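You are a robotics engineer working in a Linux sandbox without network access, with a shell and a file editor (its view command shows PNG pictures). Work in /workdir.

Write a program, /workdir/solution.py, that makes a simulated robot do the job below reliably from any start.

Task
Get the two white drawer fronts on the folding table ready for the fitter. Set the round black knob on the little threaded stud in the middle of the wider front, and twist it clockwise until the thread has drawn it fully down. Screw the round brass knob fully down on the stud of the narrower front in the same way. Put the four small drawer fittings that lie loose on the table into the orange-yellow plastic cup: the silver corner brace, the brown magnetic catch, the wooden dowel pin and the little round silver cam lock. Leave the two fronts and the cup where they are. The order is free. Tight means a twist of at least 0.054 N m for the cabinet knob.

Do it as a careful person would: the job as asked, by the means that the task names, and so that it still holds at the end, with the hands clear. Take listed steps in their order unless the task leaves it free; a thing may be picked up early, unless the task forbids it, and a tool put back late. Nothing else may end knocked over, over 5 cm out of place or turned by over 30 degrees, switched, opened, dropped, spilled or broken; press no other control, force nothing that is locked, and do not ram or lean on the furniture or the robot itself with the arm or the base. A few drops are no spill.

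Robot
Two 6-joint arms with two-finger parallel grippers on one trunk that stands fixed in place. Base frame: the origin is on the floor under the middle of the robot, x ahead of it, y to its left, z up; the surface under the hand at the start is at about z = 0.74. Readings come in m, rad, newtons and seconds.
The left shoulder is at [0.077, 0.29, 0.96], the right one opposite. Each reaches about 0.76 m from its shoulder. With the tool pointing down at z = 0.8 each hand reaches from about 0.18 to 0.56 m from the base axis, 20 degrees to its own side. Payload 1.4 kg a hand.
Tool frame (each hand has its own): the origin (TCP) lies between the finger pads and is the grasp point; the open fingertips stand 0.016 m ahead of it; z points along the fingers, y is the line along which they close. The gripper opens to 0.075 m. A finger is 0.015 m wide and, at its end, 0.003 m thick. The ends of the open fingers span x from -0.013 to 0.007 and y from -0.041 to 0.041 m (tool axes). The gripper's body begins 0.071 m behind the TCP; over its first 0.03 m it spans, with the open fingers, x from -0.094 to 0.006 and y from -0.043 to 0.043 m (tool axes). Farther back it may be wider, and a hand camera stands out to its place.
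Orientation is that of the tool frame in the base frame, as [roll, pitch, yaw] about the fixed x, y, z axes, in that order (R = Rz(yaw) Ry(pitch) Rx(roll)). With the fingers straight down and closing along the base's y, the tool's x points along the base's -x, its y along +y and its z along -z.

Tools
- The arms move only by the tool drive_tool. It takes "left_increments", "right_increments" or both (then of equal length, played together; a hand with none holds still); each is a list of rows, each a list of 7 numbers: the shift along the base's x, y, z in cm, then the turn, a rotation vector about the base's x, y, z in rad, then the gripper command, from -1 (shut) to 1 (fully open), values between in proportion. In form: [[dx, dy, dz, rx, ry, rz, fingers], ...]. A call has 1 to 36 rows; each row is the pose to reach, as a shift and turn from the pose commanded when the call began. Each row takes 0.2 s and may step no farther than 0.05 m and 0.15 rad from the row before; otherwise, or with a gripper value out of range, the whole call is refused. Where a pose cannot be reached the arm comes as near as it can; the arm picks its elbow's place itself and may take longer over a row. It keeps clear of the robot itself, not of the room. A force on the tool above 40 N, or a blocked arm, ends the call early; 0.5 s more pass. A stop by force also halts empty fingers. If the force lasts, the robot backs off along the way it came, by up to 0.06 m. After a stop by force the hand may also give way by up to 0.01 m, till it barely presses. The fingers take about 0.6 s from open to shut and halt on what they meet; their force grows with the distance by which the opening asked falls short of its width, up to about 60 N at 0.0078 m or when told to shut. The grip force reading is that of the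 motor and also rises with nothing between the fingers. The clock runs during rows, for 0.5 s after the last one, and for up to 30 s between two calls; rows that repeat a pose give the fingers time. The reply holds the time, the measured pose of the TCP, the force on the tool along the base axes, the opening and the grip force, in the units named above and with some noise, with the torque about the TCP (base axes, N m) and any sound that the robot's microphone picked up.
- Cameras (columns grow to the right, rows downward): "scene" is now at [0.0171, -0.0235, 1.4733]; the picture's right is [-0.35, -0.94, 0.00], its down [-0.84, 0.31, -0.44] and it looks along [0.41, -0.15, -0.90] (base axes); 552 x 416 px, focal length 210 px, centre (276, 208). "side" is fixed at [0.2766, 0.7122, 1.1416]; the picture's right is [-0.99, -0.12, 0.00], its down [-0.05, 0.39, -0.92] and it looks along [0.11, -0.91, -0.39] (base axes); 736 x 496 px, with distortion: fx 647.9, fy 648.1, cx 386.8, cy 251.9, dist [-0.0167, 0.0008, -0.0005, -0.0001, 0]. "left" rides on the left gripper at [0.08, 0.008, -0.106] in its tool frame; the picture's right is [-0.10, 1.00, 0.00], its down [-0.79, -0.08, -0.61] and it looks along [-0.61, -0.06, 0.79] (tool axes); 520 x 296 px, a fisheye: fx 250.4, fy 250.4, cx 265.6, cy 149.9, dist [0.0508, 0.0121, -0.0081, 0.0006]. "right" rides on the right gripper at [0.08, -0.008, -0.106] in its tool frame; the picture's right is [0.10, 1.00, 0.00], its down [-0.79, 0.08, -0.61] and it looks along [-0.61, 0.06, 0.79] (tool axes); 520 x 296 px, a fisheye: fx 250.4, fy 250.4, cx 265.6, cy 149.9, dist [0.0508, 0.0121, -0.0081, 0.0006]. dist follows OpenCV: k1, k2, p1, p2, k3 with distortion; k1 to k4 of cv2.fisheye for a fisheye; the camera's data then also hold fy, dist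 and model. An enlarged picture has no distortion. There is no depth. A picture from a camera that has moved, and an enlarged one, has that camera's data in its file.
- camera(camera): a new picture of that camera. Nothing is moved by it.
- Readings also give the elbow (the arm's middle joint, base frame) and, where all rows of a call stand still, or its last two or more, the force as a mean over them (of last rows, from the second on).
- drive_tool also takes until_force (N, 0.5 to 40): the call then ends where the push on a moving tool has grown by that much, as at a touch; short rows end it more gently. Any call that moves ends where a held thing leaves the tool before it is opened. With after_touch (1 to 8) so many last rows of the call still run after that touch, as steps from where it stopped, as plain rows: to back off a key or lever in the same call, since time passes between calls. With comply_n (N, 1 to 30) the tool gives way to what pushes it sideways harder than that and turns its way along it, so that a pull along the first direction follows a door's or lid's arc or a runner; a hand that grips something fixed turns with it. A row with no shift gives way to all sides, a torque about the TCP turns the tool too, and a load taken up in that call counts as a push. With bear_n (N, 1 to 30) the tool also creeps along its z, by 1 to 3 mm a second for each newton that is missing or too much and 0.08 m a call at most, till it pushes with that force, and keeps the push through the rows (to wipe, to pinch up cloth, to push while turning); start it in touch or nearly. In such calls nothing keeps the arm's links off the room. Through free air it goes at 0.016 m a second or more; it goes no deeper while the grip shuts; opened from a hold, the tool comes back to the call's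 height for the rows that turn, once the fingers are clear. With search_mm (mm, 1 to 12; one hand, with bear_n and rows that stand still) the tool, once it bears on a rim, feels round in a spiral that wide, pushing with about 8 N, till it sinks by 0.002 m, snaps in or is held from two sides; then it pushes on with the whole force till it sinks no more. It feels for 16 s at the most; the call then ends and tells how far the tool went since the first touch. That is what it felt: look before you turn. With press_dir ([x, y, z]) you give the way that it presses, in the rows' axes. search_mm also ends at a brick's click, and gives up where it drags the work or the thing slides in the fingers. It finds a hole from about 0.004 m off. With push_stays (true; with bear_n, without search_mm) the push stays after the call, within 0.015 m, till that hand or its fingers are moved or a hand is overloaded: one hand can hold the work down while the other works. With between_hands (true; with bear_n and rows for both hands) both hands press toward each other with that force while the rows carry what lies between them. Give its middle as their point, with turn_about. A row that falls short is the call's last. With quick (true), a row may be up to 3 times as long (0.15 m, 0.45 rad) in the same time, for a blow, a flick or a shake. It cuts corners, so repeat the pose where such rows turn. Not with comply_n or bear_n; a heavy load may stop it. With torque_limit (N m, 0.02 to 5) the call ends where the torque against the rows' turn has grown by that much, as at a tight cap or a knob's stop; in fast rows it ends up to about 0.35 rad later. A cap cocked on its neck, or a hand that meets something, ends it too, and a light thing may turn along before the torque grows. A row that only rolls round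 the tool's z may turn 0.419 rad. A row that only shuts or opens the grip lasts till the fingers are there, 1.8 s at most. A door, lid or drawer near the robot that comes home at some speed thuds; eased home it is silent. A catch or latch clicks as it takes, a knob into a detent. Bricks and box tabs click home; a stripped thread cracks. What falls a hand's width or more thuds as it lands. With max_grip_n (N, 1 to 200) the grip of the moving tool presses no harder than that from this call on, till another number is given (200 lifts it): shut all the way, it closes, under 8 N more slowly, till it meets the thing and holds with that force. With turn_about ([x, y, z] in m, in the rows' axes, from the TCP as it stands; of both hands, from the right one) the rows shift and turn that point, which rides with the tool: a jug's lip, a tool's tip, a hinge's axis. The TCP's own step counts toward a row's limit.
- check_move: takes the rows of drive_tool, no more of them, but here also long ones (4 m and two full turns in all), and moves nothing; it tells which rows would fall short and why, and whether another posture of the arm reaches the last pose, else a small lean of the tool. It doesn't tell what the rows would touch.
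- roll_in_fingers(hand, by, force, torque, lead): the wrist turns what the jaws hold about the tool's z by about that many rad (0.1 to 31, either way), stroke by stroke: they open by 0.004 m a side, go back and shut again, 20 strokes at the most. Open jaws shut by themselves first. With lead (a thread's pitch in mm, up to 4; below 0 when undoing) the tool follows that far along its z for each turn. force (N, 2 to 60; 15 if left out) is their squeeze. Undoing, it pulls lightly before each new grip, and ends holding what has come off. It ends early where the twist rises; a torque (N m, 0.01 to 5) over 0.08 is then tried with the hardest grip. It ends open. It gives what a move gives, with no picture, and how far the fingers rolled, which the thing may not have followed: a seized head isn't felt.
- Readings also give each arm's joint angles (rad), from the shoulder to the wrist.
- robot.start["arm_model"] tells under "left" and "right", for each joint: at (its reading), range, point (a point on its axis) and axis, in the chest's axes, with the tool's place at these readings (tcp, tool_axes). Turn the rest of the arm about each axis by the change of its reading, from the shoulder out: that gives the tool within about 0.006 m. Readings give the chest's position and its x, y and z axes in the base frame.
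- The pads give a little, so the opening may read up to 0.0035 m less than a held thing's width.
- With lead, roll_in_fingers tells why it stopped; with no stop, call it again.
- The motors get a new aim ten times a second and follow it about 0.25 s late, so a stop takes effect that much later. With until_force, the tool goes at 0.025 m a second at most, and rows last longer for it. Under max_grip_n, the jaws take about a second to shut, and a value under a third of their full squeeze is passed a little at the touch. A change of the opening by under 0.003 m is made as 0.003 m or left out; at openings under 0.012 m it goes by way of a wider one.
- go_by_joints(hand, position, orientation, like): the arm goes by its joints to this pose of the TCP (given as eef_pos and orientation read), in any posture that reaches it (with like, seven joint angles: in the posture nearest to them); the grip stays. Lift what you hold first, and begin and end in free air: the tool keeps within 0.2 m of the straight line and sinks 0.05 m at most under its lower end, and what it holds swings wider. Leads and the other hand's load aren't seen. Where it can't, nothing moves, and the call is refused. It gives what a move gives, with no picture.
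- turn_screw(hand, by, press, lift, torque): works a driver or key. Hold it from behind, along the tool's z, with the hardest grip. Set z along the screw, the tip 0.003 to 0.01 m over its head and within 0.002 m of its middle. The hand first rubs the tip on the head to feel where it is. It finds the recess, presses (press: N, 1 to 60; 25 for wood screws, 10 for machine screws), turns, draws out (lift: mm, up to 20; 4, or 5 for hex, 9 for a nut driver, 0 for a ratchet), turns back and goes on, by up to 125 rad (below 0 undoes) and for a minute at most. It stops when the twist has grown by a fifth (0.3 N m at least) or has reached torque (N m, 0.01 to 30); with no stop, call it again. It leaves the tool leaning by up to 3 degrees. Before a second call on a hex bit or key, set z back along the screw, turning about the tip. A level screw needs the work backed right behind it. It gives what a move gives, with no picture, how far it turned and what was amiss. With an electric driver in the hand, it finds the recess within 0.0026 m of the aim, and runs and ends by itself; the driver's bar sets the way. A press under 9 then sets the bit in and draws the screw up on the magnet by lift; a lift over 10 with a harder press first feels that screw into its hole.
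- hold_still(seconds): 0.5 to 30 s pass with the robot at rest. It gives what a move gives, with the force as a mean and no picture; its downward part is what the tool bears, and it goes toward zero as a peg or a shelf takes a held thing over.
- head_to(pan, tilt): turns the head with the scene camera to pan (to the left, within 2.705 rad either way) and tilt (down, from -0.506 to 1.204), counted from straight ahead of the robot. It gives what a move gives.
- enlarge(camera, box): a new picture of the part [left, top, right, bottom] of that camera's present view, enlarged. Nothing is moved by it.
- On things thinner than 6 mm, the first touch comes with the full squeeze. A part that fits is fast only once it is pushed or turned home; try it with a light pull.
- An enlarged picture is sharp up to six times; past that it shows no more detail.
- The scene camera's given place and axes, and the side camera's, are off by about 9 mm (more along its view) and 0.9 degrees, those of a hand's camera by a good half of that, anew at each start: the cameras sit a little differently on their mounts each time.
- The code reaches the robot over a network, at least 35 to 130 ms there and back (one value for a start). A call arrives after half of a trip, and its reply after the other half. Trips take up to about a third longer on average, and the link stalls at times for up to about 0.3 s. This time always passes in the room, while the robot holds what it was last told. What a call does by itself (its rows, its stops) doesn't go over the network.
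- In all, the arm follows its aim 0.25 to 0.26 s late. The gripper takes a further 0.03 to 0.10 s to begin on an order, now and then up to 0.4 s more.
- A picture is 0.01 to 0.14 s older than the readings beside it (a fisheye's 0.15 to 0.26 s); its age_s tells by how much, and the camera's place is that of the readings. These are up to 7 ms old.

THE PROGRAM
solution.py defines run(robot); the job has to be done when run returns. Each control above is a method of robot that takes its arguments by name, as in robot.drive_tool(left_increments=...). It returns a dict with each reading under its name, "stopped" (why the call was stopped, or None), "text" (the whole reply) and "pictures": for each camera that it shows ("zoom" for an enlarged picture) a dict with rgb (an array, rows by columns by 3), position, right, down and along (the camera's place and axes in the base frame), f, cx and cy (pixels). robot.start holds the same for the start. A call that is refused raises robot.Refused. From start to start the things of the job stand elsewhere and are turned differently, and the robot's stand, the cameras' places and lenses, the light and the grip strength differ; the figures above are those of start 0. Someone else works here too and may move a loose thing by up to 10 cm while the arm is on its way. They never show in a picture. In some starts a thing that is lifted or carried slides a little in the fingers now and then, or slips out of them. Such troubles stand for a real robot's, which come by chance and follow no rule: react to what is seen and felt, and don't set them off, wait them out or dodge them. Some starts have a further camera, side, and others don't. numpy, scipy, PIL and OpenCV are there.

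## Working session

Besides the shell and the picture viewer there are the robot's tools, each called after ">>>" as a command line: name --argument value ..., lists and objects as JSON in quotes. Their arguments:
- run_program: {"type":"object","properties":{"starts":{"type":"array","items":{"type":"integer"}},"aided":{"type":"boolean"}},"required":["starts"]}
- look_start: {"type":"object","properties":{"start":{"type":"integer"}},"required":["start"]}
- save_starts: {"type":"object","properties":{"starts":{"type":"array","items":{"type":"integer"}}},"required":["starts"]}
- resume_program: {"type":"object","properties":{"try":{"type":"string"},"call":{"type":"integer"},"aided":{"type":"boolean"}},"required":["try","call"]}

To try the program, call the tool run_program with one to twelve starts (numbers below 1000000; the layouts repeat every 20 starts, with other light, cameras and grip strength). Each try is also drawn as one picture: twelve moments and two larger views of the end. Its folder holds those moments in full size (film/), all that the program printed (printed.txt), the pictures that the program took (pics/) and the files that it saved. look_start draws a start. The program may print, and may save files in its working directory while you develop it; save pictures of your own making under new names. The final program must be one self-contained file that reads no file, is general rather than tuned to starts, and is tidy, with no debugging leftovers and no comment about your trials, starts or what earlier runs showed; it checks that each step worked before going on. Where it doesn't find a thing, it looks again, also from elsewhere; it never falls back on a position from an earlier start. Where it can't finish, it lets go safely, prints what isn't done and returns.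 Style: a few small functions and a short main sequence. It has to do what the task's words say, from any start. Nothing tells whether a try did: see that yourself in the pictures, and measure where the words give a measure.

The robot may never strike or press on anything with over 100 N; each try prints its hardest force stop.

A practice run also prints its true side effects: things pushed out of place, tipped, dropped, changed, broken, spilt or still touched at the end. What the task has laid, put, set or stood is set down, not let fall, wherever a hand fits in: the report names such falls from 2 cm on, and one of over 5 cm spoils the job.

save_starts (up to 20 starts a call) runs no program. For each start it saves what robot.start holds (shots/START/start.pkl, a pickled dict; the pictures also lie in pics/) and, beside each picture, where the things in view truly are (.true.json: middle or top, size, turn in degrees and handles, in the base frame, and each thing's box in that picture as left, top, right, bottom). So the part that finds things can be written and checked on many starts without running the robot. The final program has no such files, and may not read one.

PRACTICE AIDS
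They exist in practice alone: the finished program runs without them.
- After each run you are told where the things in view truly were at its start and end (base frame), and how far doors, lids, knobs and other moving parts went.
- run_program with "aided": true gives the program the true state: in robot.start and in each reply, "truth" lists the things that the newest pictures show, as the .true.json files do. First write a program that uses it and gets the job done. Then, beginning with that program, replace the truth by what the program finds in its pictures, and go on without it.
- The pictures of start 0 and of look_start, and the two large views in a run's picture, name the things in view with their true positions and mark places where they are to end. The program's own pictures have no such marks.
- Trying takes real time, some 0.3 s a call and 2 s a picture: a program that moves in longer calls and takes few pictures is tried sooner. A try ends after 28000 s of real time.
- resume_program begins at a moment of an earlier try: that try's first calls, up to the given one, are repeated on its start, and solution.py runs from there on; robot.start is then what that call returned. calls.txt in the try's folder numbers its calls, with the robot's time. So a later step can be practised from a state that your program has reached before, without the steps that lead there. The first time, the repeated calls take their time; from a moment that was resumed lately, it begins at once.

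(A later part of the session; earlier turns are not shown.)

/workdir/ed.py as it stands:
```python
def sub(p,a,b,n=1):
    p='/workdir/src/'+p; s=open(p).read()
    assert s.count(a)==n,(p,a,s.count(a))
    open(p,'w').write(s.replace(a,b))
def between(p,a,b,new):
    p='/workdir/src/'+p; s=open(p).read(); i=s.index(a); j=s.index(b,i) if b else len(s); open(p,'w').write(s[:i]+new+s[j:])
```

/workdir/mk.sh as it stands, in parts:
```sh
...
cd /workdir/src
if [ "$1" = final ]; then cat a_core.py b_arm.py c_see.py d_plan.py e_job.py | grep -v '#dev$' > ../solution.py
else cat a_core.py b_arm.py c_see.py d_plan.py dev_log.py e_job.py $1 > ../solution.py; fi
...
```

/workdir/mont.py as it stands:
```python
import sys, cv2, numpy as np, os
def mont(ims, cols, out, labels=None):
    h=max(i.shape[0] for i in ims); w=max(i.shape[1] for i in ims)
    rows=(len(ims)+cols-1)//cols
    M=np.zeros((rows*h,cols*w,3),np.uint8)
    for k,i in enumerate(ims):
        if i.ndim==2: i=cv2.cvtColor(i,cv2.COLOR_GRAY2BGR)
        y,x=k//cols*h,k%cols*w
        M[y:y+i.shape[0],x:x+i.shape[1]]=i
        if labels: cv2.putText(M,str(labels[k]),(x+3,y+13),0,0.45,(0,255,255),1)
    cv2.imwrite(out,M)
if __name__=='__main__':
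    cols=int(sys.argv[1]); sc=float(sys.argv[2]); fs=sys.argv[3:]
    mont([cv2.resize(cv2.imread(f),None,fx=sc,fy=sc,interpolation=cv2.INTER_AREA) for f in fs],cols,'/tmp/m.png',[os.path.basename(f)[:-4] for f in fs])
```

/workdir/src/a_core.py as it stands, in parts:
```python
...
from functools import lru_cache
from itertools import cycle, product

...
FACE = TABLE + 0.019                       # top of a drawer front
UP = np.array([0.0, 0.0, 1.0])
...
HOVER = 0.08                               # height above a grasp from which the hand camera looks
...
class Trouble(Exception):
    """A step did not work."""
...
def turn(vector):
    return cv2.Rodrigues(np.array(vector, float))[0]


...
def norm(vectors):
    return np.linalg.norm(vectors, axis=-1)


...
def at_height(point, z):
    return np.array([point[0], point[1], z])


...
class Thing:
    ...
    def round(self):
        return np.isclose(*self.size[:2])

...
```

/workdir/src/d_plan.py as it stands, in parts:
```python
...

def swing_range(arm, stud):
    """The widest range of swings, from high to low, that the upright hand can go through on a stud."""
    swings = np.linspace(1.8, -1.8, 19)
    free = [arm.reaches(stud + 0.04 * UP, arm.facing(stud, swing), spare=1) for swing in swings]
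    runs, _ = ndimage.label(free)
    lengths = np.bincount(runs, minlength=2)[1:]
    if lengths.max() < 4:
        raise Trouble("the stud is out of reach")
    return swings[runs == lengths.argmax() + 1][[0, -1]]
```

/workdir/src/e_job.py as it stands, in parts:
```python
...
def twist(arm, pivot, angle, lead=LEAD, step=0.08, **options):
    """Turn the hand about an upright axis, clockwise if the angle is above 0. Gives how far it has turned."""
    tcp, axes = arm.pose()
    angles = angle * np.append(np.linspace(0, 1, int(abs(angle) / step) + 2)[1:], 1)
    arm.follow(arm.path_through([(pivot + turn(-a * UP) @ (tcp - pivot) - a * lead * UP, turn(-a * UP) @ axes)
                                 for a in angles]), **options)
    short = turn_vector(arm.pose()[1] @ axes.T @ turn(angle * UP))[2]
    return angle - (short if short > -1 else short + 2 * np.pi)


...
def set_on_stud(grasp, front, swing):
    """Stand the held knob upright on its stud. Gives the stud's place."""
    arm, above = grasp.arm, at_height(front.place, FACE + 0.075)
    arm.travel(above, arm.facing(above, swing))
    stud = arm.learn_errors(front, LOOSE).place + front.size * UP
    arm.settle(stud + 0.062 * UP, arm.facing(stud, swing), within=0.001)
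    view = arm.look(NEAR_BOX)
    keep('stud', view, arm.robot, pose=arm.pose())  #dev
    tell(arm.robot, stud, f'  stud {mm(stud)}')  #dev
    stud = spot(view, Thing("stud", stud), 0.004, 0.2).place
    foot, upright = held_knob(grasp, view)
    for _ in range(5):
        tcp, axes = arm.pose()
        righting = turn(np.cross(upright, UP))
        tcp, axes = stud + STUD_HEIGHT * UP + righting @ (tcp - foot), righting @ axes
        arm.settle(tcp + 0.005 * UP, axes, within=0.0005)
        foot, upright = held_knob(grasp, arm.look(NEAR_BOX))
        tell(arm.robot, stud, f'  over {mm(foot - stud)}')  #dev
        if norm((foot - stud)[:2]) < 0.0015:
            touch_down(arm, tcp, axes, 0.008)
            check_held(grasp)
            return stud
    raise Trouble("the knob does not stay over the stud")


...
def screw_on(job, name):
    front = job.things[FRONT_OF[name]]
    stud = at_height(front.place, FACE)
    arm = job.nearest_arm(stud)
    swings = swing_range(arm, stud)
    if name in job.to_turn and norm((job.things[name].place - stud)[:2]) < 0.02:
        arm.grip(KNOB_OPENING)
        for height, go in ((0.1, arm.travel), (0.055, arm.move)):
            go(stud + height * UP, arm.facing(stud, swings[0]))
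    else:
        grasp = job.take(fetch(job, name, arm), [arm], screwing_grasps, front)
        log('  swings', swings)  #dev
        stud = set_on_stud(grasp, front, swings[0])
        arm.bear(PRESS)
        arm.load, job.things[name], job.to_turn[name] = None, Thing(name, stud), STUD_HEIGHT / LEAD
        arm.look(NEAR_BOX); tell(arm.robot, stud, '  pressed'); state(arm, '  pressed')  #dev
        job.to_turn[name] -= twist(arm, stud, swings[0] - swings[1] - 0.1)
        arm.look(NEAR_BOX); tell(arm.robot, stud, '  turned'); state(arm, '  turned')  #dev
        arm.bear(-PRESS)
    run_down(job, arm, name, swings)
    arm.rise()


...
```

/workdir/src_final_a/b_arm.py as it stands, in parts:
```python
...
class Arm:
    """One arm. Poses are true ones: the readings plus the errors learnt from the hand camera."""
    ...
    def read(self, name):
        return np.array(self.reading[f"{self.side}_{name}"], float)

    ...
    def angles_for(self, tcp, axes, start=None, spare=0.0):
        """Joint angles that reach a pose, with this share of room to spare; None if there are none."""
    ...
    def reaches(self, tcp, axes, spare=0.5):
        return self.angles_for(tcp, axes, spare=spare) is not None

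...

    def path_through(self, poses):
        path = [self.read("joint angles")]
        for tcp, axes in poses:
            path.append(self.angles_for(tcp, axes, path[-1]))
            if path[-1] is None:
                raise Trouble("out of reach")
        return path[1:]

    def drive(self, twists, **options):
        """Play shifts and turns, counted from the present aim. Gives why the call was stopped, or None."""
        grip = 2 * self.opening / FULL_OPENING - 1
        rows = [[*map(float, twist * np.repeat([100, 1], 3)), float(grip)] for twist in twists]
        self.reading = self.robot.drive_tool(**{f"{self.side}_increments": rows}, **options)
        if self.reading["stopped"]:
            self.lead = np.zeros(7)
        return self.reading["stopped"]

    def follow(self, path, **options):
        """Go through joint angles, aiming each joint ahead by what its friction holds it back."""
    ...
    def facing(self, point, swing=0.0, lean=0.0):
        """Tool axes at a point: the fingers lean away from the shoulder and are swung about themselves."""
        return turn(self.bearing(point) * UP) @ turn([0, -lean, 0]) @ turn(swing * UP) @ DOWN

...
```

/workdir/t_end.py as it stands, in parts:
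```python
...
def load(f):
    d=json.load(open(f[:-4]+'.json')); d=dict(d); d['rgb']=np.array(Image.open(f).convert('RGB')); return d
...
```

```bash
cd /workdir; for s in 432 451; do echo "=== $s"; grep -v -E 'learn|surprise|rest ' runs/035_start$s/dev.txt | awk '/== black knob/{p=1} p' | grep -B28 -m1 'out of reach' | cut -c1-210; done
```

```text
=== 432
== black knob 252 627 435.2
  grasp right [363.6 -60.1 770. ] z [0. 0.] y [-35.5  45.    0. ] 60.0 tilt 0.0 
   spot black knob 0.95 [-1.5  0.8] 0.0
   spot black knob 0.95 [-0.8 -0. ] 0.0
   round black knob [-0.1  0.2 -0.2] [0.2 0.1] 0.95
    settled 3 [ 0.3  0.6 -0. ] [0.8 2.  0.7]
   spot black knob 0.89 [ 0.7 -1.6] 0.0
   round black knob [ 0.1 -0.1 -0.1] [0.1 0.1] 0.96
    settled 3 [-0.5 -0.3  0.4] [-1.4  0.2 -1.3]
  gripped # 270 t 463.9 tcp [359.8 -62.6 767. ] z [-0.5 -0.2] j6 0.08 F [0.6 0.4 0.3] T [-0.07  0.   -0.01] w 0.0304 22.1
  swings [ 1.8 -1.8]
    settled 3 [-0.9 -0.4 -0.6] [3.1 1.1 3.5]
  stud [ 504.8 -121.2  758.5] # 280 [('deep d', [0.51, -0.11, 0.749], 90.0, 0, 0.74), ('cabine', [0.509, -0.108, 0.808], 87.0, 5, 0.792)]
   spot stud 0.47 [-0.5 -0.2] 0.0
   spot black knob 0.57 [-1.7  3.7] 0.0
   round black knob [-2.5  0.2  2.9] [-0.  -4.8] 1.0
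  in hand [-3.4 -0.5 27.1] [4.8 0. ] tcp [ 503.9 -121.6  819.8]
    settled 6 [ 0. -0. -0.] [0.2 0.4 0.9]
   spot black knob 0.58 [-2.4  3.6] 0.0
   round black knob [-2.5 -0.   2.1] [-0.3 -4.9] 1.0
  in hand [-3.8 -0.3 27.4] [4.9 0.3] tcp [ 504.6 -122.6  798.6]
  over [-0.4  0.1 12.5] # 289 [('deep d', [0.51, -0.11, 0.749], 90.0, 0, 0.74), ('cabine', [0.511, -0.11, 0.786], 86.0, 0, 0.772)]
  down 1.0 0.3 # 290 t 497.5 tcp [ 503.9 -122.7  794. ] z [ 2.6 -3.8] j6 -1.609 F [-1.7  0.1  2. ] T [-0.07  0.05  0.03] w 0.0304 22.1
  down 4.0 -0.0 # 291 t 499.1 tcp [ 503.9 -122.6  793.7] z [ 2.7 -3.9] j6 -1.609 F [-4.3 -1.4  2.4] T [ 0.04  0.03 -0.01] w 0.0304 21.8
  pressed # 295 [('deep d', [0.51, -0.11, 0.749], 90.0, 0, 0.74), ('cabine', [0.51, -0.11, 0.782], 86.0, 0, 0.767)]
  pressed # 295 t 502.5 tcp [ 504.  -122.6  793.7] z [ 2.7 -3.9] j6 -1.609 F [-3.  -1.4  3.2] T [0.04 0.11 0.  ] w 0.0304 21.8
TROUBLE black knob out of reach 295
=== 451
  opened # 360 [('cabine', [0.476, -0.215, 0.772], -3.0, 68, 0.746)]
  landed # 364 [('cabine', [0.476, -0.215, 0.772], -4.0, 68, 0.746)]
  look black knob [(0.47, 475, -215, 759, 0, 0), (0.74, 483, -213, 759, 212, 68), (0.69, 479, -214, 759, 180, 102), (0.3, 490, -213, 759, 0, 180)]
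    # 367 [('cabine', [0.476, -0.215, 0.772], -4.0, 68, 0.746)]
  grasp right [ 479.5 -206.6  776.6] z [  8.8 -14.4] y [-48.9 -29.9   0. ] 58.0 tilt 68.0 
   spot black knob 0.67 [-1.  -0.8] 211.5
   spot black knob 0.65 [-0.5 -0.4] 213.0
    settled 1 [-0.3  1.3 -0.4] [-1.4 -2.   8. ]
  down 1.0 1.3 # 377 t 697.5 tcp [ 477.5 -208.4  777.9] z [  9.1 -14.2] j6 -1.674 F [-0.8  0.4  3.8] T [0.04 0.09 0.05] w 0.0576 0.1
  touch 1.3 lean 17.2 off [ 0.4  0.5 -0. ]
  gripped # 380 t 702.6 tcp [ 477.4 -209.9  778. ] z [  9.  -14.5] j6 -1.67 F [-2.2 -0.2  2.9] T [-0.03  0.01 -0.01] w 0.0303 26.8
  landing [ 485.9 -215.4  759.2] 0.0 z [43.6  8.7]
  down 1.0 3.5 # 387 t 718.6 tcp [ 485.8 -215.4  786. ] z [44.1  8.7] j6 0.042 F [-2.2  0.4  2.9] T [-0.01  0.1   0.01] w 0.0303 27.0
  touched # 390 [('cabine', [0.481, -0.215, 0.774], -143.0, 1, 0.759)]
  touched # 390 t 720.9 tcp [ 486. -215.  786.] z [44.   8.7] j6 0.042 F [-2.1 -0.6  1.4] T [ 0.05 -0.07 -0.05] w 0.0303 26.5
  opened # 393 [('cabine', [0.482, -0.216, 0.773], -143.0, 0, 0.759)]
  landed # 397 [('cabine', [0.482, -0.216, 0.773], -143.0, 0, 0.759)]
  look black knob [(0.76, 489, -214, 759, 0, 0), (0.54, 500, -214, 759, 267, 68), (0.55, 486, -216, 759, 106, 102), (0.24, 504, -208, 759, 0, 180)]
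    # 400 [('cabine', [0.482, -0.216, 0.773], -143.0, 0, 0.759)]
  grasp right [ 489.  -214.5  789. ] z [0. 0.] y [-11.2  56.2   0. ] 60.0 tilt 0.0 
   spot black knob 0.97 [1.  0.8] 0.0
   spot black knob 0.91 [-0.1 -1.7] 0.0
   round black knob [-0.9  0.   0.7] [-0. -0.] 1.0
    settled 4 [-0.3 -0.5 -1.5] [-0.7  1.1  4.9]
   spot black knob 0.87 [ 0.8 -0.3] 0.0
   round black knob [-0.6 -0.3  0.5] [0.  0.1] 1.0
  gripped # 415 t 755.2 tcp [ 487.6 -215.7  786.2] z [-0.5 -0. ] j6 0.033 F [1.4 0.8 0.1] T [-0.01  0.03  0.01] w 0.0306 21.5
  swings [-0.6 -1.8]
TROUBLE black knob out of reach 423
```

```bash
cd /workdir && grep -v -E 'learn|surprise|rest |found|fronts|spot|round|settled|fine' runs/035_start451/dev.txt | awk '/== black knob/{p=1} p' | cut -c1-200 | head -120
```

```text
== black knob 252 667 455.1
  grasp right [376.  -50.3 770. ] z [0. 0.] y [-35.5  45.    0. ] 60.0 tilt 0.0 
  gripped # 268 t 481.3 tcp [372.9 -51.5 766.5] z [-0.6 -0.2] j6 0.052 F [-3.7 -3.4  1.1] T [ 0.01 -0.04  0.01] w 0.0306 21.9
   # 269 drive_tool STOP stopped in row 6 (right hand): the held thing left the tool; the commanded pose is now the measured one
TROUBLE black knob stopped in row 6 (right hand): the held thing left the tool; the commanded pose is now the measured one 269
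== black knob 278 760 491.4
  look black knob [(0.4, 342, -22, 740, 0, 0), (0.49, 348, -12, 740, 338, 68), (0.49, 349, -15, 740, 312, 102), (0.69, 352, -11, 740, 0, 180)]
    # 300 [('cabine', [0.345, -0.012, 0.755], 73.0, 180, 0.74)]
  grasp right [347.   -6.4 757.9] z [ 19.4 -19.4] y [-40.5 -40.5   0. ] 58.0 tilt 180.0 
  down 1.0 2.0 # 311 t 582.9 tcp [346.6  -9.5 759.9] z [ 19.2 -19.6] j6 -1.182 F [-3.1 -4.3  2.3] T [-0.01  0.   -0.05] w 0.0594 0.2
  touch 2.0 lean 28.6 off [-1.1  0.2  0. ]
  gripped # 314 t 588.0 tcp [346.8  -9.3 759.9] z [ 19.2 -19.7] j6 -1.183 F [-2.6 -3.4  3.3] T [ 0.07 -0.03  0.01] w 0.0303 20.7
  landing [ 485.5 -215.9  759.1] 102.0 z [ 17.6 -39.8]
  down 1.0 0.7 # 321 t 607.1 tcp [ 479.9 -213.   784.8] z [ 17.5 -39.9] j6 1.642 F [-1.4 -0.9  2. ] T [ 0.1   0.02 -0.02] w 0.0306 21.2
  touched # 324 [('cabine', [0.475, -0.214, 0.776], -150.0, 102, 0.751)]
  touched # 324 t 609.5 tcp [ 479.9 -212.9  784.8] z [ 17.5 -39.9] j6 1.642 F [-3.  -0.3  2.4] T [ 0.07  0.05 -0.03] w 0.0306 21.2
  opened # 327 [('cabine', [0.477, -0.213, 0.776], -150.0, 102, 0.751)]
  landed # 331 [('cabine', [0.477, -0.213, 0.776], -150.0, 102, 0.751)]
  look black knob [(0.37, 478, -215, 759, 0, 0), (0.45, 489, -213, 759, 2, 68), (0.65, 485, -214, 759, 22, 102), (0.25, 475, -224, 759, 0, 180)]
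    # 334 [('cabine', [0.477, -0.213, 0.776], -150.0, 102, 0.751)]
  grasp right [ 487.7 -220.3  775. ] z [0. 0.] y [-52.9 -21.9   0. ] 58.0 tilt 102.0 
  down 1.0 1.5 # 344 t 640.5 tcp [ 484.9 -218.4  776.5] z [-0.3  0.3] j6 -1.634 F [0.6 0.7 3. ] T [-0.02 -0.01 -0.01] w 0.0585 0.1
  touch 1.5 lean 0.0 off [ 1.2 -1.5  0. ]
  gripped # 347 t 645.6 tcp [ 485.7 -218.1  776.5] z [-0.2  0.2] j6 -1.637 F [-1.9  0.   2.4] T [ 0.03 -0.01 -0.01] w 0.0306 20.9
  landing [ 485.3 -213.9  759.4] 68.0 z [-13.1  29.2]
  down 1.0 4.3 # 354 t 663.4 tcp [ 484.5 -206.4  779.6] z [-13.3  30.4] j6 1.038 F [-3.7  0.3  2.8] T [-0.11  0.01  0.08] w 0.0306 20.9
  touched # 357 [('cabine', [0.48, -0.212, 0.774], 6.0, 66, 0.748)]
  touched # 357 t 665.8 tcp [ 484.5 -206.7  779.8] z [-13.3  30.4] j6 1.038 F [-3.2  0.   1.5] T [-0.06  0.03 -0.01] w 0.0306 21.1
  opened # 360 [('cabine', [0.476, -0.215, 0.772], -3.0, 68, 0.746)]
  landed # 364 [('cabine', [0.476, -0.215, 0.772], -4.0, 68, 0.746)]
  look black knob [(0.47, 475, -215, 759, 0, 0), (0.74, 483, -213, 759, 212, 68), (0.69, 479, -214, 759, 180, 102), (0.3, 490, -213, 759, 0, 180)]
    # 367 [('cabine', [0.476, -0.215, 0.772], -4.0, 68, 0.746)]
  grasp right [ 479.5 -206.6  776.6] z [  8.8 -14.4] y [-48.9 -29.9   0. ] 58.0 tilt 68.0 
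  down 1.0 1.3 # 377 t 697.5 tcp [ 477.5 -208.4  777.9] z [  9.1 -14.2] j6 -1.674 F [-0.8  0.4  3.8] T [0.04 0.09 0.05] w 0.0576 0.1
  touch 1.3 lean 17.2 off [ 0.4  0.5 -0. ]
  gripped # 380 t 702.6 tcp [ 477.4 -209.9  778. ] z [  9.  -14.5] j6 -1.67 F [-2.2 -0.2  2.9] T [-0.03  0.01 -0.01] w 0.0303 26.8
  landing [ 485.9 -215.4  759.2] 0.0 z [43.6  8.7]
  down 1.0 3.5 # 387 t 718.6 tcp [ 485.8 -215.4  786. ] z [44.1  8.7] j6 0.042 F [-2.2  0.4  2.9] T [-0.01  0.1   0.01] w 0.0303 27.0
  touched # 390 [('cabine', [0.481, -0.215, 0.774], -143.0, 1, 0.759)]
  touched # 390 t 720.9 tcp [ 486. -215.  786.] z [44.   8.7] j6 0.042 F [-2.1 -0.6  1.4] T [ 0.05 -0.07 -0.05] w 0.0303 26.5
  opened # 393 [('cabine', [0.482, -0.216, 0.773], -143.0, 0, 0.759)]
  landed # 397 [('cabine', [0.482, -0.216, 0.773], -143.0, 0, 0.759)]
  look black knob [(0.76, 489, -214, 759, 0, 0), (0.54, 500, -214, 759, 267, 68), (0.55, 486, -216, 759, 106, 102), (0.24, 504, -208, 759, 0, 180)]
    # 400 [('cabine', [0.482, -0.216, 0.773], -143.0, 0, 0.759)]
  grasp right [ 489.  -214.5  789. ] z [0. 0.] y [-11.2  56.2   0. ] 60.0 tilt 0.0 
  gripped # 415 t 755.2 tcp [ 487.6 -215.7  786.2] z [-0.5 -0. ] j6 0.033 F [1.4 0.8 0.1] T [-0.01  0.03  0.01] w 0.0306 21.5
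  swings [-0.6 -1.8]
TROUBLE black knob out of reach 423
  down 1.0 -0.0 # 428 t 779.8 tcp [ 489.6 -215.6  790.2] z [0.  0.1] j6 0.035 F [-0.9 -0.8  1. ] T [-0.05  0.04  0.  ] w 0.0306 22.3
  down 4.0 -4.4 # 429 t 781.4 tcp [ 489.5 -215.9  785.9] z [ 0.2 -0.1] j6 0.035 F [-3.7 -1.   0.9] T [ 0.02  0.   -0.03] w 0.0306 22.0
  down 7.0 -4.7 # 430 t 782.9 tcp [ 489.8 -216.7  785.5] z [ 0.1 -0. ] j6 0.038 F [-6.2 -0.3  2.9] T [-0.01 -0.06  0.01] w 0.0306 22.0
  touched # 433 [('cabine', [0.485, -0.217, 0.774], -144.0, 1, 0.759)]
  touched # 433 t 785.3 tcp [ 489.6 -216.5  785.6] z [ 0.1 -0. ] j6 0.038 F [-5.2 -0.9  2. ] T [-0.08 -0.02  0.03] w 0.0306 21.7
  opened # 436 [('cabine', [0.485, -0.217, 0.773], -144.0, 0, 0.759)]
== brass knob 446 1177 797.5
  grasp left [372.2 129.3 770. ] z [0. 0.] y [27.5 50.3  0. ] 60.0 tilt 0.0 
  gripped # 480 t 885.9 tcp [370.5 131.3 770.6] z [-0.3 -0.2] j6 0.017 F [-0.1 -1.8  1.9] T [ 0.08 -0.01  0.01] w 0.0306 21.8
  swings [ 1.8 -1.8]
  stud [499.3 190.6 760.1] # 489 [('small ', [0.5, 0.19, 0.749], 90.0, 0, 0.74), ('cabine', [0.499, 0.188, 0.806], 117.0, 0, 0.791)]
  in hand [ 0.3  0.4 30. ] [-0.4 -0.3] tcp [499.7 190.4 821.7]
  in hand [ 0.3  0.4 30.1] [-0.5 -0.3] tcp [500.1 191.3 802.8]
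  over [ 0.2  0.1 12.6] # 496 [('small ', [0.5, 0.19, 0.749], 90.0, 0, 0.74), ('cabine', [0.5, 0.189, 0.787], 117.0, 1, 0.772)]
  down 1.0 -0.5 # 497 t 915.2 tcp [499.8 191.7 797.5] z [0.3 0.7] j6 1.712 F [-1.8 -0.7  1.7] T [0.07 0.21 0.02] w 0.0306 22.1
  down 4.0 -0.8 # 498 t 916.9 tcp [499.9 191.6 797.3] z [0.3 0.1] j6 1.703 F [-0.8 -1.3  2.3] T [0.08 0.09 0.04] w 0.0306 21.3
  pressed # 502 [('small ', [0.5, 0.19, 0.749], 90.0, 0, 0.74), ('cabine', [0.5, 0.19, 0.782], 117.0, 0, 0.767)]
  pressed # 502 t 920.5 tcp [499.9 191.4 796.8] z [0.3 0.1] j6 1.703 F [-0.2  0.8  4.8] T [0.09 0.08 0.08] w 0.0306 21.8
  turned # 506 [('small ', [0.5, 0.19, 0.749], 90.0, 0, 0.74), ('cabine', [0.5, 0.19, 0.78], -84.0, 0, 0.765)]
  turned # 506 t 932.0 tcp [500.1 191.4 794.5] z [0.6 0.1] j6 -1.597 F [ 0.6 -0.2  1.4] T [-0.04  0.05  0.06] w 0.0306 21.5
  gap 5.5 foot [499.9 191.5 765.8] front [499.5 190.3 741.3] 90.8 # 513 [('small ', [0.5, 0.19, 0.749], 90.0, 0, 0.74), ('cabine', [0.5, 0.19, 0.78], -84.0, 0, 0.765)]
  to turn 9.06 8.61
  gripped # 518 t 954.9 tcp [499.5 191.6 794.6] z [-0.1 -0.1] j6 1.707 F [-4.5 -0.8  1.1] T [ 0.08 -0.09  0.02] w 0.0306 21.4
  stroke 3.56 # 521 t 972.6 tcp [499.7 192.4 791.9] z [ 0.9 -0.3] j6 -1.649 F [-3.1 -0.2  1.3] T [-0.06  0.    0.1 ] w 0.0306 21.4
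  gap 2.8 foot [499.2 191.7 763. ] front [498.6 191.3 741.2] 90.8 # 528 [('small ', [0.5, 0.19, 0.749], 90.0, 0, 0.74), ('cabine', [0.5, 0.19, 0.777], 73.0, 0, 0.763)]
  to turn 5.51 4.38
  gripped # 532 t 993.1 tcp [499.3 190.9 790.3] z [-0.  -0.2] j6 1.71 F [-3.3  0.6  0.6] T [ 0.03 -0.04 -0.01] w 0.0306 21.1
  stroke 3.54 # 535 t 1011.3 tcp [500.5 192.8 787.8] z [1.  0.2] j6 -1.634 F [ 4.  -1.7  0.9] T [-0.1  -0.08  0.05] w 0.0306 21.6
  gap 0.9 foot [499.5 191.7 760.7] front [499.2 191.5 740.9] 90.7 # 542 [('small ', [0.5, 0.19, 0.749], 90.0, 0, 0.74), ('cabine', [0.5, 0.19, 0.775], -130.0, 0, 0.761)]
  to turn 1.96 1.41
  gripped # 549 t 1038.3 tcp [499.2 192.5 788.6] z [-0.2 -0.1] j6 1.705 F [ 2.4 -0.9  1.3] T [0.04 0.09 0.02] w 0.0306 21.7
  stroke 1.79 # 551 t 1048.6 tcp [499.7 190.4 787.2] z [-0.  -0.4] j6 0.012 F [-4.3  0.8  2.5] T [-0.06 -0.03  0.11] w 0.0306 21.6
  gap -1.2 foot [499.9 190.6 758.6] front [498.3 192.9 740.8] 89.0 # 571 [('small ', [0.499, 0.191, 0.749], 88.0, 0, 0.74), ('cabine', [0.499, 0.191, 0.774], 116.0, 0, 0.759)]
== black knob 572 1503 1067.5
  look black knob [(0.77, 492, -217, 759, 0, 0), (0.55, 506, -213, 759, 292, 68), (0.54, 490, -218, 759, 103, 102), (0.22, 508, -211, 759, 0, 180)]
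    # 595 [('cabine', [0.485, -0.217, 0.773], -144.0, 0, 0.759)]
  grasp right [ 492.4 -217.2  789. ] z [0. 0.] y [ 6.3 56.9  0. ] 60.0 tilt 0.0 
  gripped # 607 t 1123.8 tcp [ 489.  -217.5  786.3] z [-0.7  0.3] j6 0.311 F [-4.2  0.2  0.3] T [-0.01 -0.02 -0.03] w 0.03 21.7
  swings [1.8 0.6]
  stud [ 515.6 -108.3  759.6] # 616 [('deep d', [0.51, -0.11, 0.749], 90.0, 0, 0.74), ('cabine', [0.509, -0.106, 0.809], -9.0, 1, 0.794)]
  in hand [-1.   0.5 25.4] [-0.1 -0.7] tcp [ 515.6 -107.4  820.4]
  in hand [-1.3  0.8 25.6] [-0.1 -0.7] tcp [ 517.  -111.3  797.3]
  over [-0.5 -0.  12.1] # 624 [('deep d', [0.51, -0.11, 0.749], 90.0, 0, 0.74), ('cabine', [0.51, -0.11, 0.785], -10.0, 0, 0.771)]
  down 1.0 3.2 # 625 t 1155.9 tcp [ 518.4 -110.   796.1] z [0.7 1.1] j6 -1.677 F [-0.3 -0.4  0.6] T [-0.02 -0.01 -0.05] w 0.03 21.1
  pressed # 629 [('deep d', [0.51, -0.11, 0.749], 90.0, 0, 0.74), ('cabine', [0.512, -0.108, 0.783], -9.0, 1, 0.768)]
  pressed # 629 t 1159.8 tcp [ 518.8 -109.9  795.1] z [0.7 1.1] j6 -1.679 F [-0.6  0.6  0.6] T [-0.03 -0.03  0.  ] w 0.03 21.2
  turned # 632 [('deep d', [0.511, -0.109, 0.749], 90.0, 0, 0.74), ('cabine', [0.511, -0.109, 0.781], -72.0, 0, 0.767)]
  turned # 632 t 1164.7 tcp [ 517.7 -111.   793.3] z [1. 0.] j6 -0.614 F [-6.5 -3.  -0.2] T [-0.02 -0.02  0.05] w 0.03 21.0
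  gap 8.2 foot [ 516.3 -108.5  768.1] front [ 516.4 -108.5  740.9] 90.9 # 639 [('deep d', [0.511, -0.109, 0.749], 90.0, 0, 0.74), ('cabine', [0.511, -0.109, 0.781], -72.0, 0, 0.767)]
  to turn 11.47 12.85
  gripped # 644 t 1183.6 tcp [ 516.  -109.   796.9] z [-0.3  0.1] j6 -1.667 F [-2.2 -1.4  0.4] T [0.01 0.01 0.01] w 0.0306 22.0
  stroke 1.15 # 646 t 1191.9 tcp [ 518.6 -108.3  795.9] z [0.4 0. ] j6 -0.557 F [3.4 1.1 1.7] T [-0.04  0.07  0.06] w 0.0306 21.8
  gap 7.5 foot [ 516.  -108.8  767.3] front [ 516.3 -108.6  740.8] 90.9 # 653 [('deep d', [0.511, -0.109, 0.749], 90.0, 0, 0.74), ('cabine', [0.511, -0.109, 0.78], -138.0, 0, 0.766)]
  to turn 10.32 11.85
  gripped # 659 t 1212.8 tcp [ 515.1 -108.4  795. ] z [-0.3  0.1] j6 -1.663 F [-1.7 -0.1  1.1] T [-0.02  0.01  0.01] w 0.0306 21.1
  stroke 1.15 # 661 t 1220.2 tcp [ 518.7 -107.3  793.9] z [0.2 0.4] j6 -0.557 F [-7.4 -4.  -0.3] T [0.02 0.03 0.08] w 0.0306 21.5
  gap 6.7 foot [ 515.6 -109.1  766.8] front [ 515.8 -109.4  741. ] 90.9 # 668 [('deep d', [0.51, -0.11, 0.749], 90.0, 0, 0.74), ('cabine', [0.51, -0.11, 0.78], 157.0, 0, 0.765)]
  to turn 9.18 10.54
  gripped # 673 t 1238.7 tcp [ 515.2 -109.   794.7] z [-0.3  0.2] j6 -1.665 F [-3.2 -2.5  0.3] T [ 0.1  -0.12  0.03] w 0.0306 21.6
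  stroke 1.15 # 675 t 1247.0 tcp [ 517.7 -108.7  794. ] z [0.4 0.1] j6 -0.557 F [-4.9 -1.8  1.8] T [-0.04  0.01  0.06] w 0.0306 21.2
  gap 5.9 foot [ 515.4 -109.2  765.6] front [ 515.6 -109.5  740.7] 90.9 # 682 [('deep d', [0.51, -0.11, 0.749], 90.0, 0, 0.74), ('cabine', [0.51, -0.11, 0.779], 91.0, 0, 0.764)]
  to turn 8.03 9.27
  gripped # 687 t 1265.4 tcp [ 514.9 -109.3  793.6] z [-0.1  0.2] j6 -1.667 F [-0.8 -0.2  0.8] T [-0.04 -0.02 -0.03] w 0.0306 21.3
  stroke 1.15 # 689 t 1272.9 tcp [ 517.7 -108.8  792.8] z [0.3 0. ] j6 -0.559 F [-11.8  -6.6   0. ] T [ 0.01 -0.08  0.04] w 0.0306 21.2
  gap 5.0 foot [ 515.1 -108.8  764.9] front [ 515.4 -109.1  740.9] 91.0 # 696 [('deep d', [0.51, -0.11, 0.749], 90.0, 0, 0.74), ('cabine', [0.51, -0.11, 0.778], 26.0, 0, 0.764)]
  to turn 6.88 7.9
  gripped # 704 t 1298.0 tcp [ 515.1 -109.6  791.6] z [-0.2  0. ] j6 -1.667 F [-1.   0.7  1.2] T [ 0.07 -0.07  0.02] w 0.03 26.9
  stroke 1.14 # 706 t 1304.7 tcp [ 517.  -109.2  790.6] z [0.3 0.1] j6 -0.564 F [-4.4 -1.9  0.6] T [-0.06 -0.05  0.07] w 0.03 26.9
  gap 4.2 foot [ 515.1 -109.   764. ] front [ 515.2 -110.   740.8] 90.9 # 713 [('deep d', [0.51, -0.11, 0.749], 90.0, 0, 0.74), ('cabine', [0.51, -0.11, 0.777], -40.0, 0, 0.763)]
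  to turn 5.74 6.67
  gripped # 718 t 1323.3 tcp [ 514.1 -108.7  793. ] z [-0.1  0. ] j6 -1.67 F [-0.2 -0.4  1.2] T [-0.03 -0.04 -0.02] w 0.0306 21.5
  stroke 1.15 # 720 t 1331.2 tcp [ 518.1 -107.9  792.9] z [ 0.4 -0.2] j6 -0.56 F [6.7 3.6 2.4] T [-0.09  0.13  0.07] w 0.0306 21.8
```

```bash
cd /workdir && grep -v -E 'learn|surprise|rest |found|fronts|spot|round|settled|fine' runs/035_start432/dev.txt | awk '/TROUBLE black knob/{p=1} p' | cut -c1-200 | head -40
```

```text
TROUBLE black knob out of reach 295
== black knob 305 785 512.7
  gap 8.3 foot [ 507.4 -121.4  767.6] front [ 507.9 -121.6  740.3] 89.6 # 333 [('deep d', [0.51, -0.11, 0.749], 90.0, 0, 0.74), ('cabine', [0.51, -0.11, 0.782], 86.0, 0, 0.767)]
  to turn 12.57 13.11
  gripped # 341 t 607.6 tcp [ 507.3 -122.5  797.9] z [-0.   0.2] j6 -1.634 F [1.9 2.5 1.3] T [-0.04  0.05 -0.04] w 0.0304 22.4
  stroke 3.55 # 344 t 625.2 tcp [ 505.2 -121.1  795.2] z [1.  0.6] j6 1.735 F [4.3 1.9 0.7] T [0.   0.   0.01] w 0.0304 22.3
  gap 6.1 foot [ 506.3 -119.5  766.1] front [ 506.7 -119.8  741. ] 89.8 # 351 [('deep d', [0.51, -0.11, 0.749], 90.0, 0, 0.74), ('cabine', [0.51, -0.11, 0.78], -118.0, 0, 0.765)]
  to turn 9.01 9.58
  gripped # 356 t 647.2 tcp [ 505.4 -120.2  795.4] z [-0.1 -0.2] j6 -1.632 F [-2.7 -1.   0.8] T [-0.05 -0.01 -0.05] w 0.0301 21.7
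  stroke 3.56 # 359 t 665.6 tcp [ 504.8 -122.1  792.8] z [1.2 0.8] j6 1.731 F [6.  2.6 1.1] T [-0.08  0.06  0.07] w 0.0301 22.5
  gap 3.9 foot [ 506.2 -119.3  763.8] front [ 506.6 -119.5  740.9] 89.9 # 366 [('deep d', [0.51, -0.11, 0.749], 90.0, 0, 0.74), ('cabine', [0.51, -0.11, 0.777], 38.0, 0, 0.763)]
  to turn 5.46 6.16
  gripped # 372 t 689.7 tcp [ 505.7 -120.7  792.8] z [-0.1 -0.1] j6 -1.634 F [-4.4 -2.6  0.3] T [-0.02 -0.08  0.  ] w 0.0304 22.1
  stroke 3.55 # 375 t 707.2 tcp [ 504.9 -121.5  790.2] z [1.1 0.8] j6 1.73 F [4.  1.6 0.3] T [-0.13  0.15  0.05] w 0.0304 22.5
  gap 1.7 foot [ 506.1 -119.4  761.4] front [ 506.5 -119.8  740.7] 89.9 # 382 [('deep d', [0.51, -0.11, 0.749], 90.0, 0, 0.74), ('cabine', [0.51, -0.11, 0.775], -164.0, 0, 0.761)]
  to turn 1.9 2.7
  gripped # 390 t 735.9 tcp [ 505.2 -119.6  790.2] z [-0.2 -0.1] j6 -1.632 F [-2.4 -0.9  2. ] T [ 0.01 -0.03  0.03] w 0.0304 22.4
  stroke 1.74 # 392 t 747.9 tcp [ 514.2 -117.9  789.7] z [ 1.3 -0. ] j6 0.017 F [7.2 3.8 2.3] T [-0.12  0.05  0.14] w 0.0304 22.1
  gap 0.7 foot [ 511.3 -121.2  759.8] front [ 511.1 -122.2  740.1] 88.4 # 412 [('deep d', [0.51, -0.11, 0.749], 88.0, 0, 0.74), ('cabine', [0.51, -0.11, 0.774], 85.0, 0, 0.759)]
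== brass knob 413 1081 765.4
  grasp left [367.4 119.8 770. ] z [0. 0.] y [29.  49.4  0. ] 60.0 tilt 0.0 
  gripped # 452 t 829.8 tcp [366.7 119.9 768. ] z [-0.5 -0.1] j6 -0.08 F [-2.3  0.   1.4] T [-0.01 -0.06  0.01] w 0.0304 22.8
  swings [ 1.8 -1.8]
  stud [498.2 179.3 759.7] # 460 [('small ', [0.5, 0.19, 0.749], 90.0, 0, 0.74), ('cabine', [0.5, 0.19, 0.807], 118.0, 1, 0.792)]
  in hand [-1.9 -1.1 29.1] [-0.  -0.1] tcp [497.6 179.5 821.8]
  in hand [-2.  -1.3 29. ] [ 0.  -0.2] tcp [497.2 178.3 802.5]
  over [ 0.1  0.5 13.8] # 469 [('small ', [0.5, 0.19, 0.749], 90.0, 0, 0.74), ('cabine', [0.499, 0.19, 0.788], 118.0, 1, 0.773)]
  down 1.0 -2.4 # 470 t 860.2 tcp [494.8 177.8 794.4] z [-0.5  0. ] j6 1.639 F [-3.  -0.5  0.8] T [0.01 0.02 0.04] w 0.0304 22.3
  down 4.0 -2.5 # 471 t 861.8 tcp [498.8 178.3 794.3] z [ 0.3 -0.2] j6 1.644 F [ 0.3 -1.4  3.2] T [0.03 0.12 0.02] w 0.0304 22.5
  down 7.0 -2.6 # 472 t 863.4 tcp [498.3 176.8 794.2] z [ 0.4 -0.2] j6 1.637 F [0.7 0.  3.1] T [0.06 0.12 0.01] w 0.0304 22.0
  pressed # 476 [('small ', [0.501, 0.19, 0.749], 90.0, 0, 0.74), ('cabine', [0.501, 0.19, 0.782], 117.0, 0, 0.767)]
  pressed # 476 t 866.8 tcp [498.3 176.7 794.1] z [ 0.4 -0.2] j6 1.637 F [1.6 0.8 3.9] T [0.04 0.04 0.04] w 0.0304 22.0
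  turned # 480 [('small ', [0.501, 0.19, 0.749], 90.0, 0, 0.74), ('cabine', [0.501, 0.19, 0.78], -84.0, 0, 0.765)]
  turned # 480 t 878.2 tcp [499.5 182.3 791.4] z [0.4 0.1] j6 -1.686 F [ 4.2 -2.2  2.6] T [-0.09 -0.1   0.02] w 0.0304 22.0
  gap 5.9 foot [499.8 180.1 765.3] front [499.6 177.9 740.4] 90.0 # 487 [('small ', [0.501, 0.19, 0.749], 90.0, 0, 0.74), ('cabine', [0.501, 0.19, 0.78], -84.0, 0, 0.765)]
  to turn 9.06 9.27
  gripped # 493 t 902.7 tcp [499.3 180.9 793.7] z [-0.2 -0.1] j6 1.628 F [-2.7 -0.1  1.6] T [ 0.05 -0.07  0.03] w 0.0301 22.3
  stroke 3.55 # 496 t 919.9 tcp [500.4 180.4 791.2] z [-0.2 -0.3] j6 -1.737 F [ 4.  -2.1  0.3] T [-0.01  0.11  0.07] w 0.0301 22.6
  gap 3.7 foot [502.  181.4 763.2] front [501.7 179.3 740.5] 89.8 # 503 [('small ', [0.503, 0.191, 0.749], 90.0, 0, 0.74), ('cabine', [0.503, 0.191, 0.777], 73.0, 0, 0.763)]
  to turn 5.51 5.76
```

```bash
cd /workdir && python3 - <<'E'
from ed import *
between('d_plan.py','def swing_range(','','''def swing_range(arm, stud):
    """The widest range of swings, from high to low, that the upright hand can come down at and go through on a stud."""
    swings = np.linspace(1.8, -1.8, 19)
    above, on = ([arm.reaches(stud + height * UP, arm.facing(stud, swing), spare=1) for swing in swings]
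                 for height in (HOVER, 0.04))
    ranges = [swings[[first, last]] for first, last in combinations(range(len(swings)), 2)
              if last - first >= 3 and above[first] and all(on[first:last + 1])]
    if not ranges:
        raise Trouble("the stud is out of reach")
    return max(ranges, key=np.ptp)


''')
sub('a_core.py','from itertools import cycle, product','from itertools import combinations, cycle, product')
between('b_arm.py','    def path_through(','    def drive(','''    def path_through(self, poses, partly=False):
        """Joint angles for these poses; if part of the way will do, only for those that the arm gets to."""
        path = [self.read("joint angles")]
        for tcp, axes in poses:
            angles = self.angles_for(tcp, axes, path[-1])
            if angles is None:
                break
            path.append(angles)
        if len(path) <= (1 if partly else len(poses)):
            raise Trouble("out of reach")
        return path[1:]

''')
sub('e_job.py','''    arm.follow(arm.path_through([(pivot + turn(-a * UP) @ (tcp - pivot) - a * lead * UP, turn(-a * UP) @ axes)
                                 for a in angles]), **options)
''','''    poses = [(pivot + turn(-a * UP) @ (tcp - pivot) - a * lead * UP, turn(-a * UP) @ axes) for a in angles]
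    arm.follow(arm.path_through(poses, partly=True), **options)
''')
sub('e_job.py','at_height(front.place, FACE + 0.075)','at_height(front.place, FACE + HOVER)')
sub('e_job.py','((0.1, arm.travel), (0.055, arm.move))','((HOVER, arm.travel), (0.055, arm.move))')
E
./mk.sh final; awk 'length>120' solution.py
cat > t_sw.py <<'E'
import sys,importlib.util,types,pickle,time
import numpy as np
def mod(p,n):
    s=importlib.util.spec_from_file_location(n,p); m=importlib.util.module_from_spec(s); sys.modules[n]=m; s.loader.exec_module(m); return m
A=mod('/tmp/final_a.py','A'); B=mod('/workdir/solution.py','B')
r=types.SimpleNamespace(start=pickle.load(open('shots/0/start.pkl','rb')))
def f(M,side,p):
    try: return M.swing_range(M.Arm(r,side),p).round(1).tolist()
    except M.Trouble: return None
for side,y in (('right',-.11),('right',-.26),('left',.19),('left',.04)):
  for x in (.26,.3,.35,.41,.46,.49,.5,.51,.52,.53,.54,.55,.56,.57,.58,.59):
    p=np.array([x,y,A.FACE]); a=B.Arm(r,side); print(side,x,y,'d=%.3f'%np.linalg.norm((p-a.foot)[:2]),f(A,side,p),f(B,side,p))
E
python3 t_sw.py
```

```text
1446 ../solution.py
right 0.26 -0.11 d=0.276 [1.8, -1.8] [1.8, -1.8]
right 0.3 -0.11 d=0.306 [1.8, -1.8] [1.8, -1.8]
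right 0.35 -0.11 d=0.347 [1.8, -1.8] [1.8, -1.8]
right 0.41 -0.11 d=0.398 [1.8, -1.8] [1.8, -1.8]
right 0.46 -0.11 d=0.443 [1.8, -1.8] [1.8, -1.8]
right 0.49 -0.11 d=0.470 [1.8, -1.8] [1.8, -1.8]
right 0.5 -0.11 d=0.479 [1.8, 0.4] [1.8, 0.4]
right 0.51 -0.11 d=0.488 [1.8, 0.8] [1.8, 0.8]
right 0.52 -0.11 d=0.498 [1.8, 1.2] [1.8, 1.2]
right 0.53 -0.11 d=0.507 None None
right 0.54 -0.11 d=0.516 None None
right 0.55 -0.11 d=0.526 None None
right 0.56 -0.11 d=0.535 None None
right 0.57 -0.11 d=0.544 None None
right 0.58 -0.11 d=0.554 None None
right 0.59 -0.11 d=0.563 None None
right 0.26 -0.26 d=0.204 [1.0, -1.0] [1.0, -1.0]
right 0.3 -0.26 d=0.243 [1.8, -1.8] [1.8, -1.8]
right 0.35 -0.26 d=0.293 [1.8, -1.8] [1.8, -1.8]
right 0.41 -0.26 d=0.352 [1.8, -1.8] [1.8, -1.8]
right 0.46 -0.26 d=0.402 [1.8, -1.8] [1.8, -1.8]
right 0.49 -0.26 d=0.432 [1.8, -1.8] [1.8, -1.8]
right 0.5 -0.26 d=0.442 [1.8, -1.8] [1.8, -1.8]
right 0.51 -0.26 d=0.452 [1.8, -1.8] [1.8, -1.8]
right 0.52 -0.26 d=0.462 [1.8, -1.8] [1.8, -1.8]
right 0.53 -0.26 d=0.472 [1.8, -1.8] [1.8, -1.8]
right 0.54 -0.26 d=0.482 [1.8, 0.6] [1.8, 0.6]
right 0.55 -0.26 d=0.492 [1.8, 1.0] [1.8, 1.0]
right 0.56 -0.26 d=0.502 [1.8, 1.2] [1.8, 1.2]
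right 0.57 -0.26 d=0.512 None None
right 0.58 -0.26 d=0.522 None None
right 0.59 -0.26 d=0.532 None None
left 0.26 0.19 d=0.228 [1.6, -1.6] [1.6, -1.6]
left 0.3 0.19 d=0.264 [1.8, -1.8] [1.8, -1.8]
left 0.35 0.19 d=0.310 [1.8, -1.8] [1.8, -1.8]
left 0.41 0.19 d=0.367 [1.8, -1.8] [1.8, -1.8]
left 0.46 0.19 d=0.415 [1.8, -1.8] [1.8, -1.8]
left 0.49 0.19 d=0.444 [1.8, -1.8] [1.8, -1.8]
left 0.5 0.19 d=0.454 [1.8, -1.8] [1.8, -1.8]
left 0.51 0.19 d=0.463 [1.8, -1.8] [1.8, -1.8]
left 0.52 0.19 d=0.473 [1.8, -1.8] [1.8, -1.8]
left 0.53 0.19 d=0.483 [1.8, 0.6] [1.8, 0.6]
left 0.54 0.19 d=0.492 [1.8, 1.0] [1.8, 1.0]
left 0.55 0.19 d=0.502 [1.8, 1.2] [1.8, 1.2]
left 0.56 0.19 d=0.512 None None
left 0.57 0.19 d=0.522 None None
left 0.58 0.19 d=0.532 None None
left 0.59 0.19 d=0.541 None None
left 0.26 0.04 d=0.328 [1.8, -1.8] [1.8, -1.8]
left 0.3 0.04 d=0.354 [1.8, -1.8] [1.8, -1.8]
left 0.35 0.04 d=0.389 [1.8, -1.8] [1.8, -1.8]
left 0.41 0.04 d=0.436 [1.8, -1.8] [1.8, -1.8]
left 0.46 0.04 d=0.477 [1.8, -1.8] [1.8, -1.8]
left 0.49 0.04 d=0.502 [1.8, 1.2] [1.8, 1.2]
left 0.5 0.04 d=0.511 None None
left 0.51 0.04 d=0.520 None None
left 0.52 0.04 d=0.528 None None
left 0.53 0.04 d=0.537 None None
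left 0.54 0.04 d=0.546 None None
left 0.55 0.04 d=0.555 None None
left 0.56 0.04 d=0.564 None None
left 0.57 0.04 d=0.572 None None
left 0.58 0.04 d=0.581 None None
left 0.59 0.04 d=0.590 None None
```

```bash
cd /workdir && for d in runs/*_start*; do s=${d##*start}; m=$((s%20)); if [ $m = 11 -o $m = 12 ] && [ -f $d/dev.txt ]; then echo "$d $(grep -E 'swings|stud is out' $d/dev.txt | tr -s ' ' | tr '\n' ' ')"; fi; done; grep -l 'stud is out of reach' runs/*/printed.txt; python3 - <<'E'
from ld import *
import types
r=types.SimpleNamespace(start=pickle.load(open('shots/0/start.pkl','rb'))); a=Arm(r,'right')
print(a.model['range'], a.foot)
sw=np.linspace(1.8,-1.8,19)
for spare in (1,.5,.2,0):
  for x in (.5,.51,.52,.53,.54,.55):
    p=np.array([x,-.11,FACE]); print(spare,x,*(''.join('#' if a.reaches(p+h*UP,a.facing(p,s),spare) else '.' for s in sw) for h in (.03,.04,.08)))
E
```

```text
runs/006_start11 
runs/007_start11 
runs/008_start11 
runs/009_start11  swings [1.8 0.8]  swings [ 1.8 -1.8] 
runs/010_start32  swings [ 1.8 -1.8] 
runs/011_start51  swings [1.8 0.8]  swings [ 1.8 -1.8] 
runs/011_start52  swings [ 1.8 -1.8]  swings [ 1.8 -1.8] 
runs/012_start71  swings [1.8 0.8]  swings [ 1.8 -1.8] 
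runs/012_start72  swings [ 1.8 -1.8]  swings [ 1.8 -1.8]  swings [ 1.8 -1.8] 
runs/014_start72 
runs/016_start91  swings [1.8 0.8]  swings [ 1.8 -1.8] 
runs/017_start111  swings [1.8 0.8]  swings [ 1.8 -1.8] 
runs/018_start131  swings [1.8 0.8]  swings [ 1.8 -1.8] 
runs/019_start152  swings [ 1.8 -1.8]  swings [ 1.8 -1.8] 
runs/020_start171 
runs/021_start191  swings [1.8 0.8]  swings [ 1.8 -1.8] 
runs/021_start192  swings [ 1.8 -1.8]  swings [ 1.8 -1.8] 
runs/024_start172 
runs/025_start211  swings [1.8 0.8]  swings [ 1.8 -1.8] 
runs/025_start212  swings [ 1.8 -1.8]  swings [ 1.8 -1.8] 
runs/034_start211 
runs/034_start212 
runs/035_start432  swings [ 1.8 -1.8]  swings [ 1.8 -1.8] 
runs/035_start451  swings [-0.6 -1.8]  swings [ 1.8 -1.8]  swings [1.8 0.6] 
[[-2.583  3.019]
 [-1.536  2.059]
 [ 0.     0.   ]
 [ 0.035  3.054]
 [-1.536  1.536]
 [ 0.035  3.107]
 [-2.059  2.059]] [ 0.06  -0.3    0.919]
1 0.5 ################### ########...######## ######.......######
1 0.51 ######.......###### ######.......###### #####.........#####
1 0.52 #####.........##### ####...........#### ###.............###
1 0.53 ###.............### ###.............### ##...............##
1 0.54 ##...............## ##...............## #.................#
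1 0.55 #.................# #.................# ...................
0.5 0.5 ################### ################### #######.....#######
0.5 0.51 #######.....####### #######.....####### #####.........#####
0.5 0.52 #####.........##### #####.........##### ####...........####
0.5 0.53 ####...........#### ####...........#### ###.............###
0.5 0.54 ###.............### ###.............### ##...............##
0.5 0.55 ##...............## #.................# #.................#
0.2 0.5 ################### ################### #######.....#######
0.2 0.51 #######.....####### #######.....####### #####.........#####
0.2 0.52 #####.........##### #####.........##### ####...........####
0.2 0.53 ####...........#### ####...........#### ###.............###
0.2 0.54 ###.............### ###.............### ##...............##
0.2 0.55 ##...............## ##...............## #.................#
0 0.5 ################### ################### ########...########
0 0.51 ########...######## #######.....####### ######.......######
0 0.52 ######.......###### #####.........##### ####...........####
0 0.53 ####...........#### ####...........#### ###.............###
0 0.54 ###.............### ###.............### ##...............##
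0 0.55 ##...............## ##...............## #.................#
```

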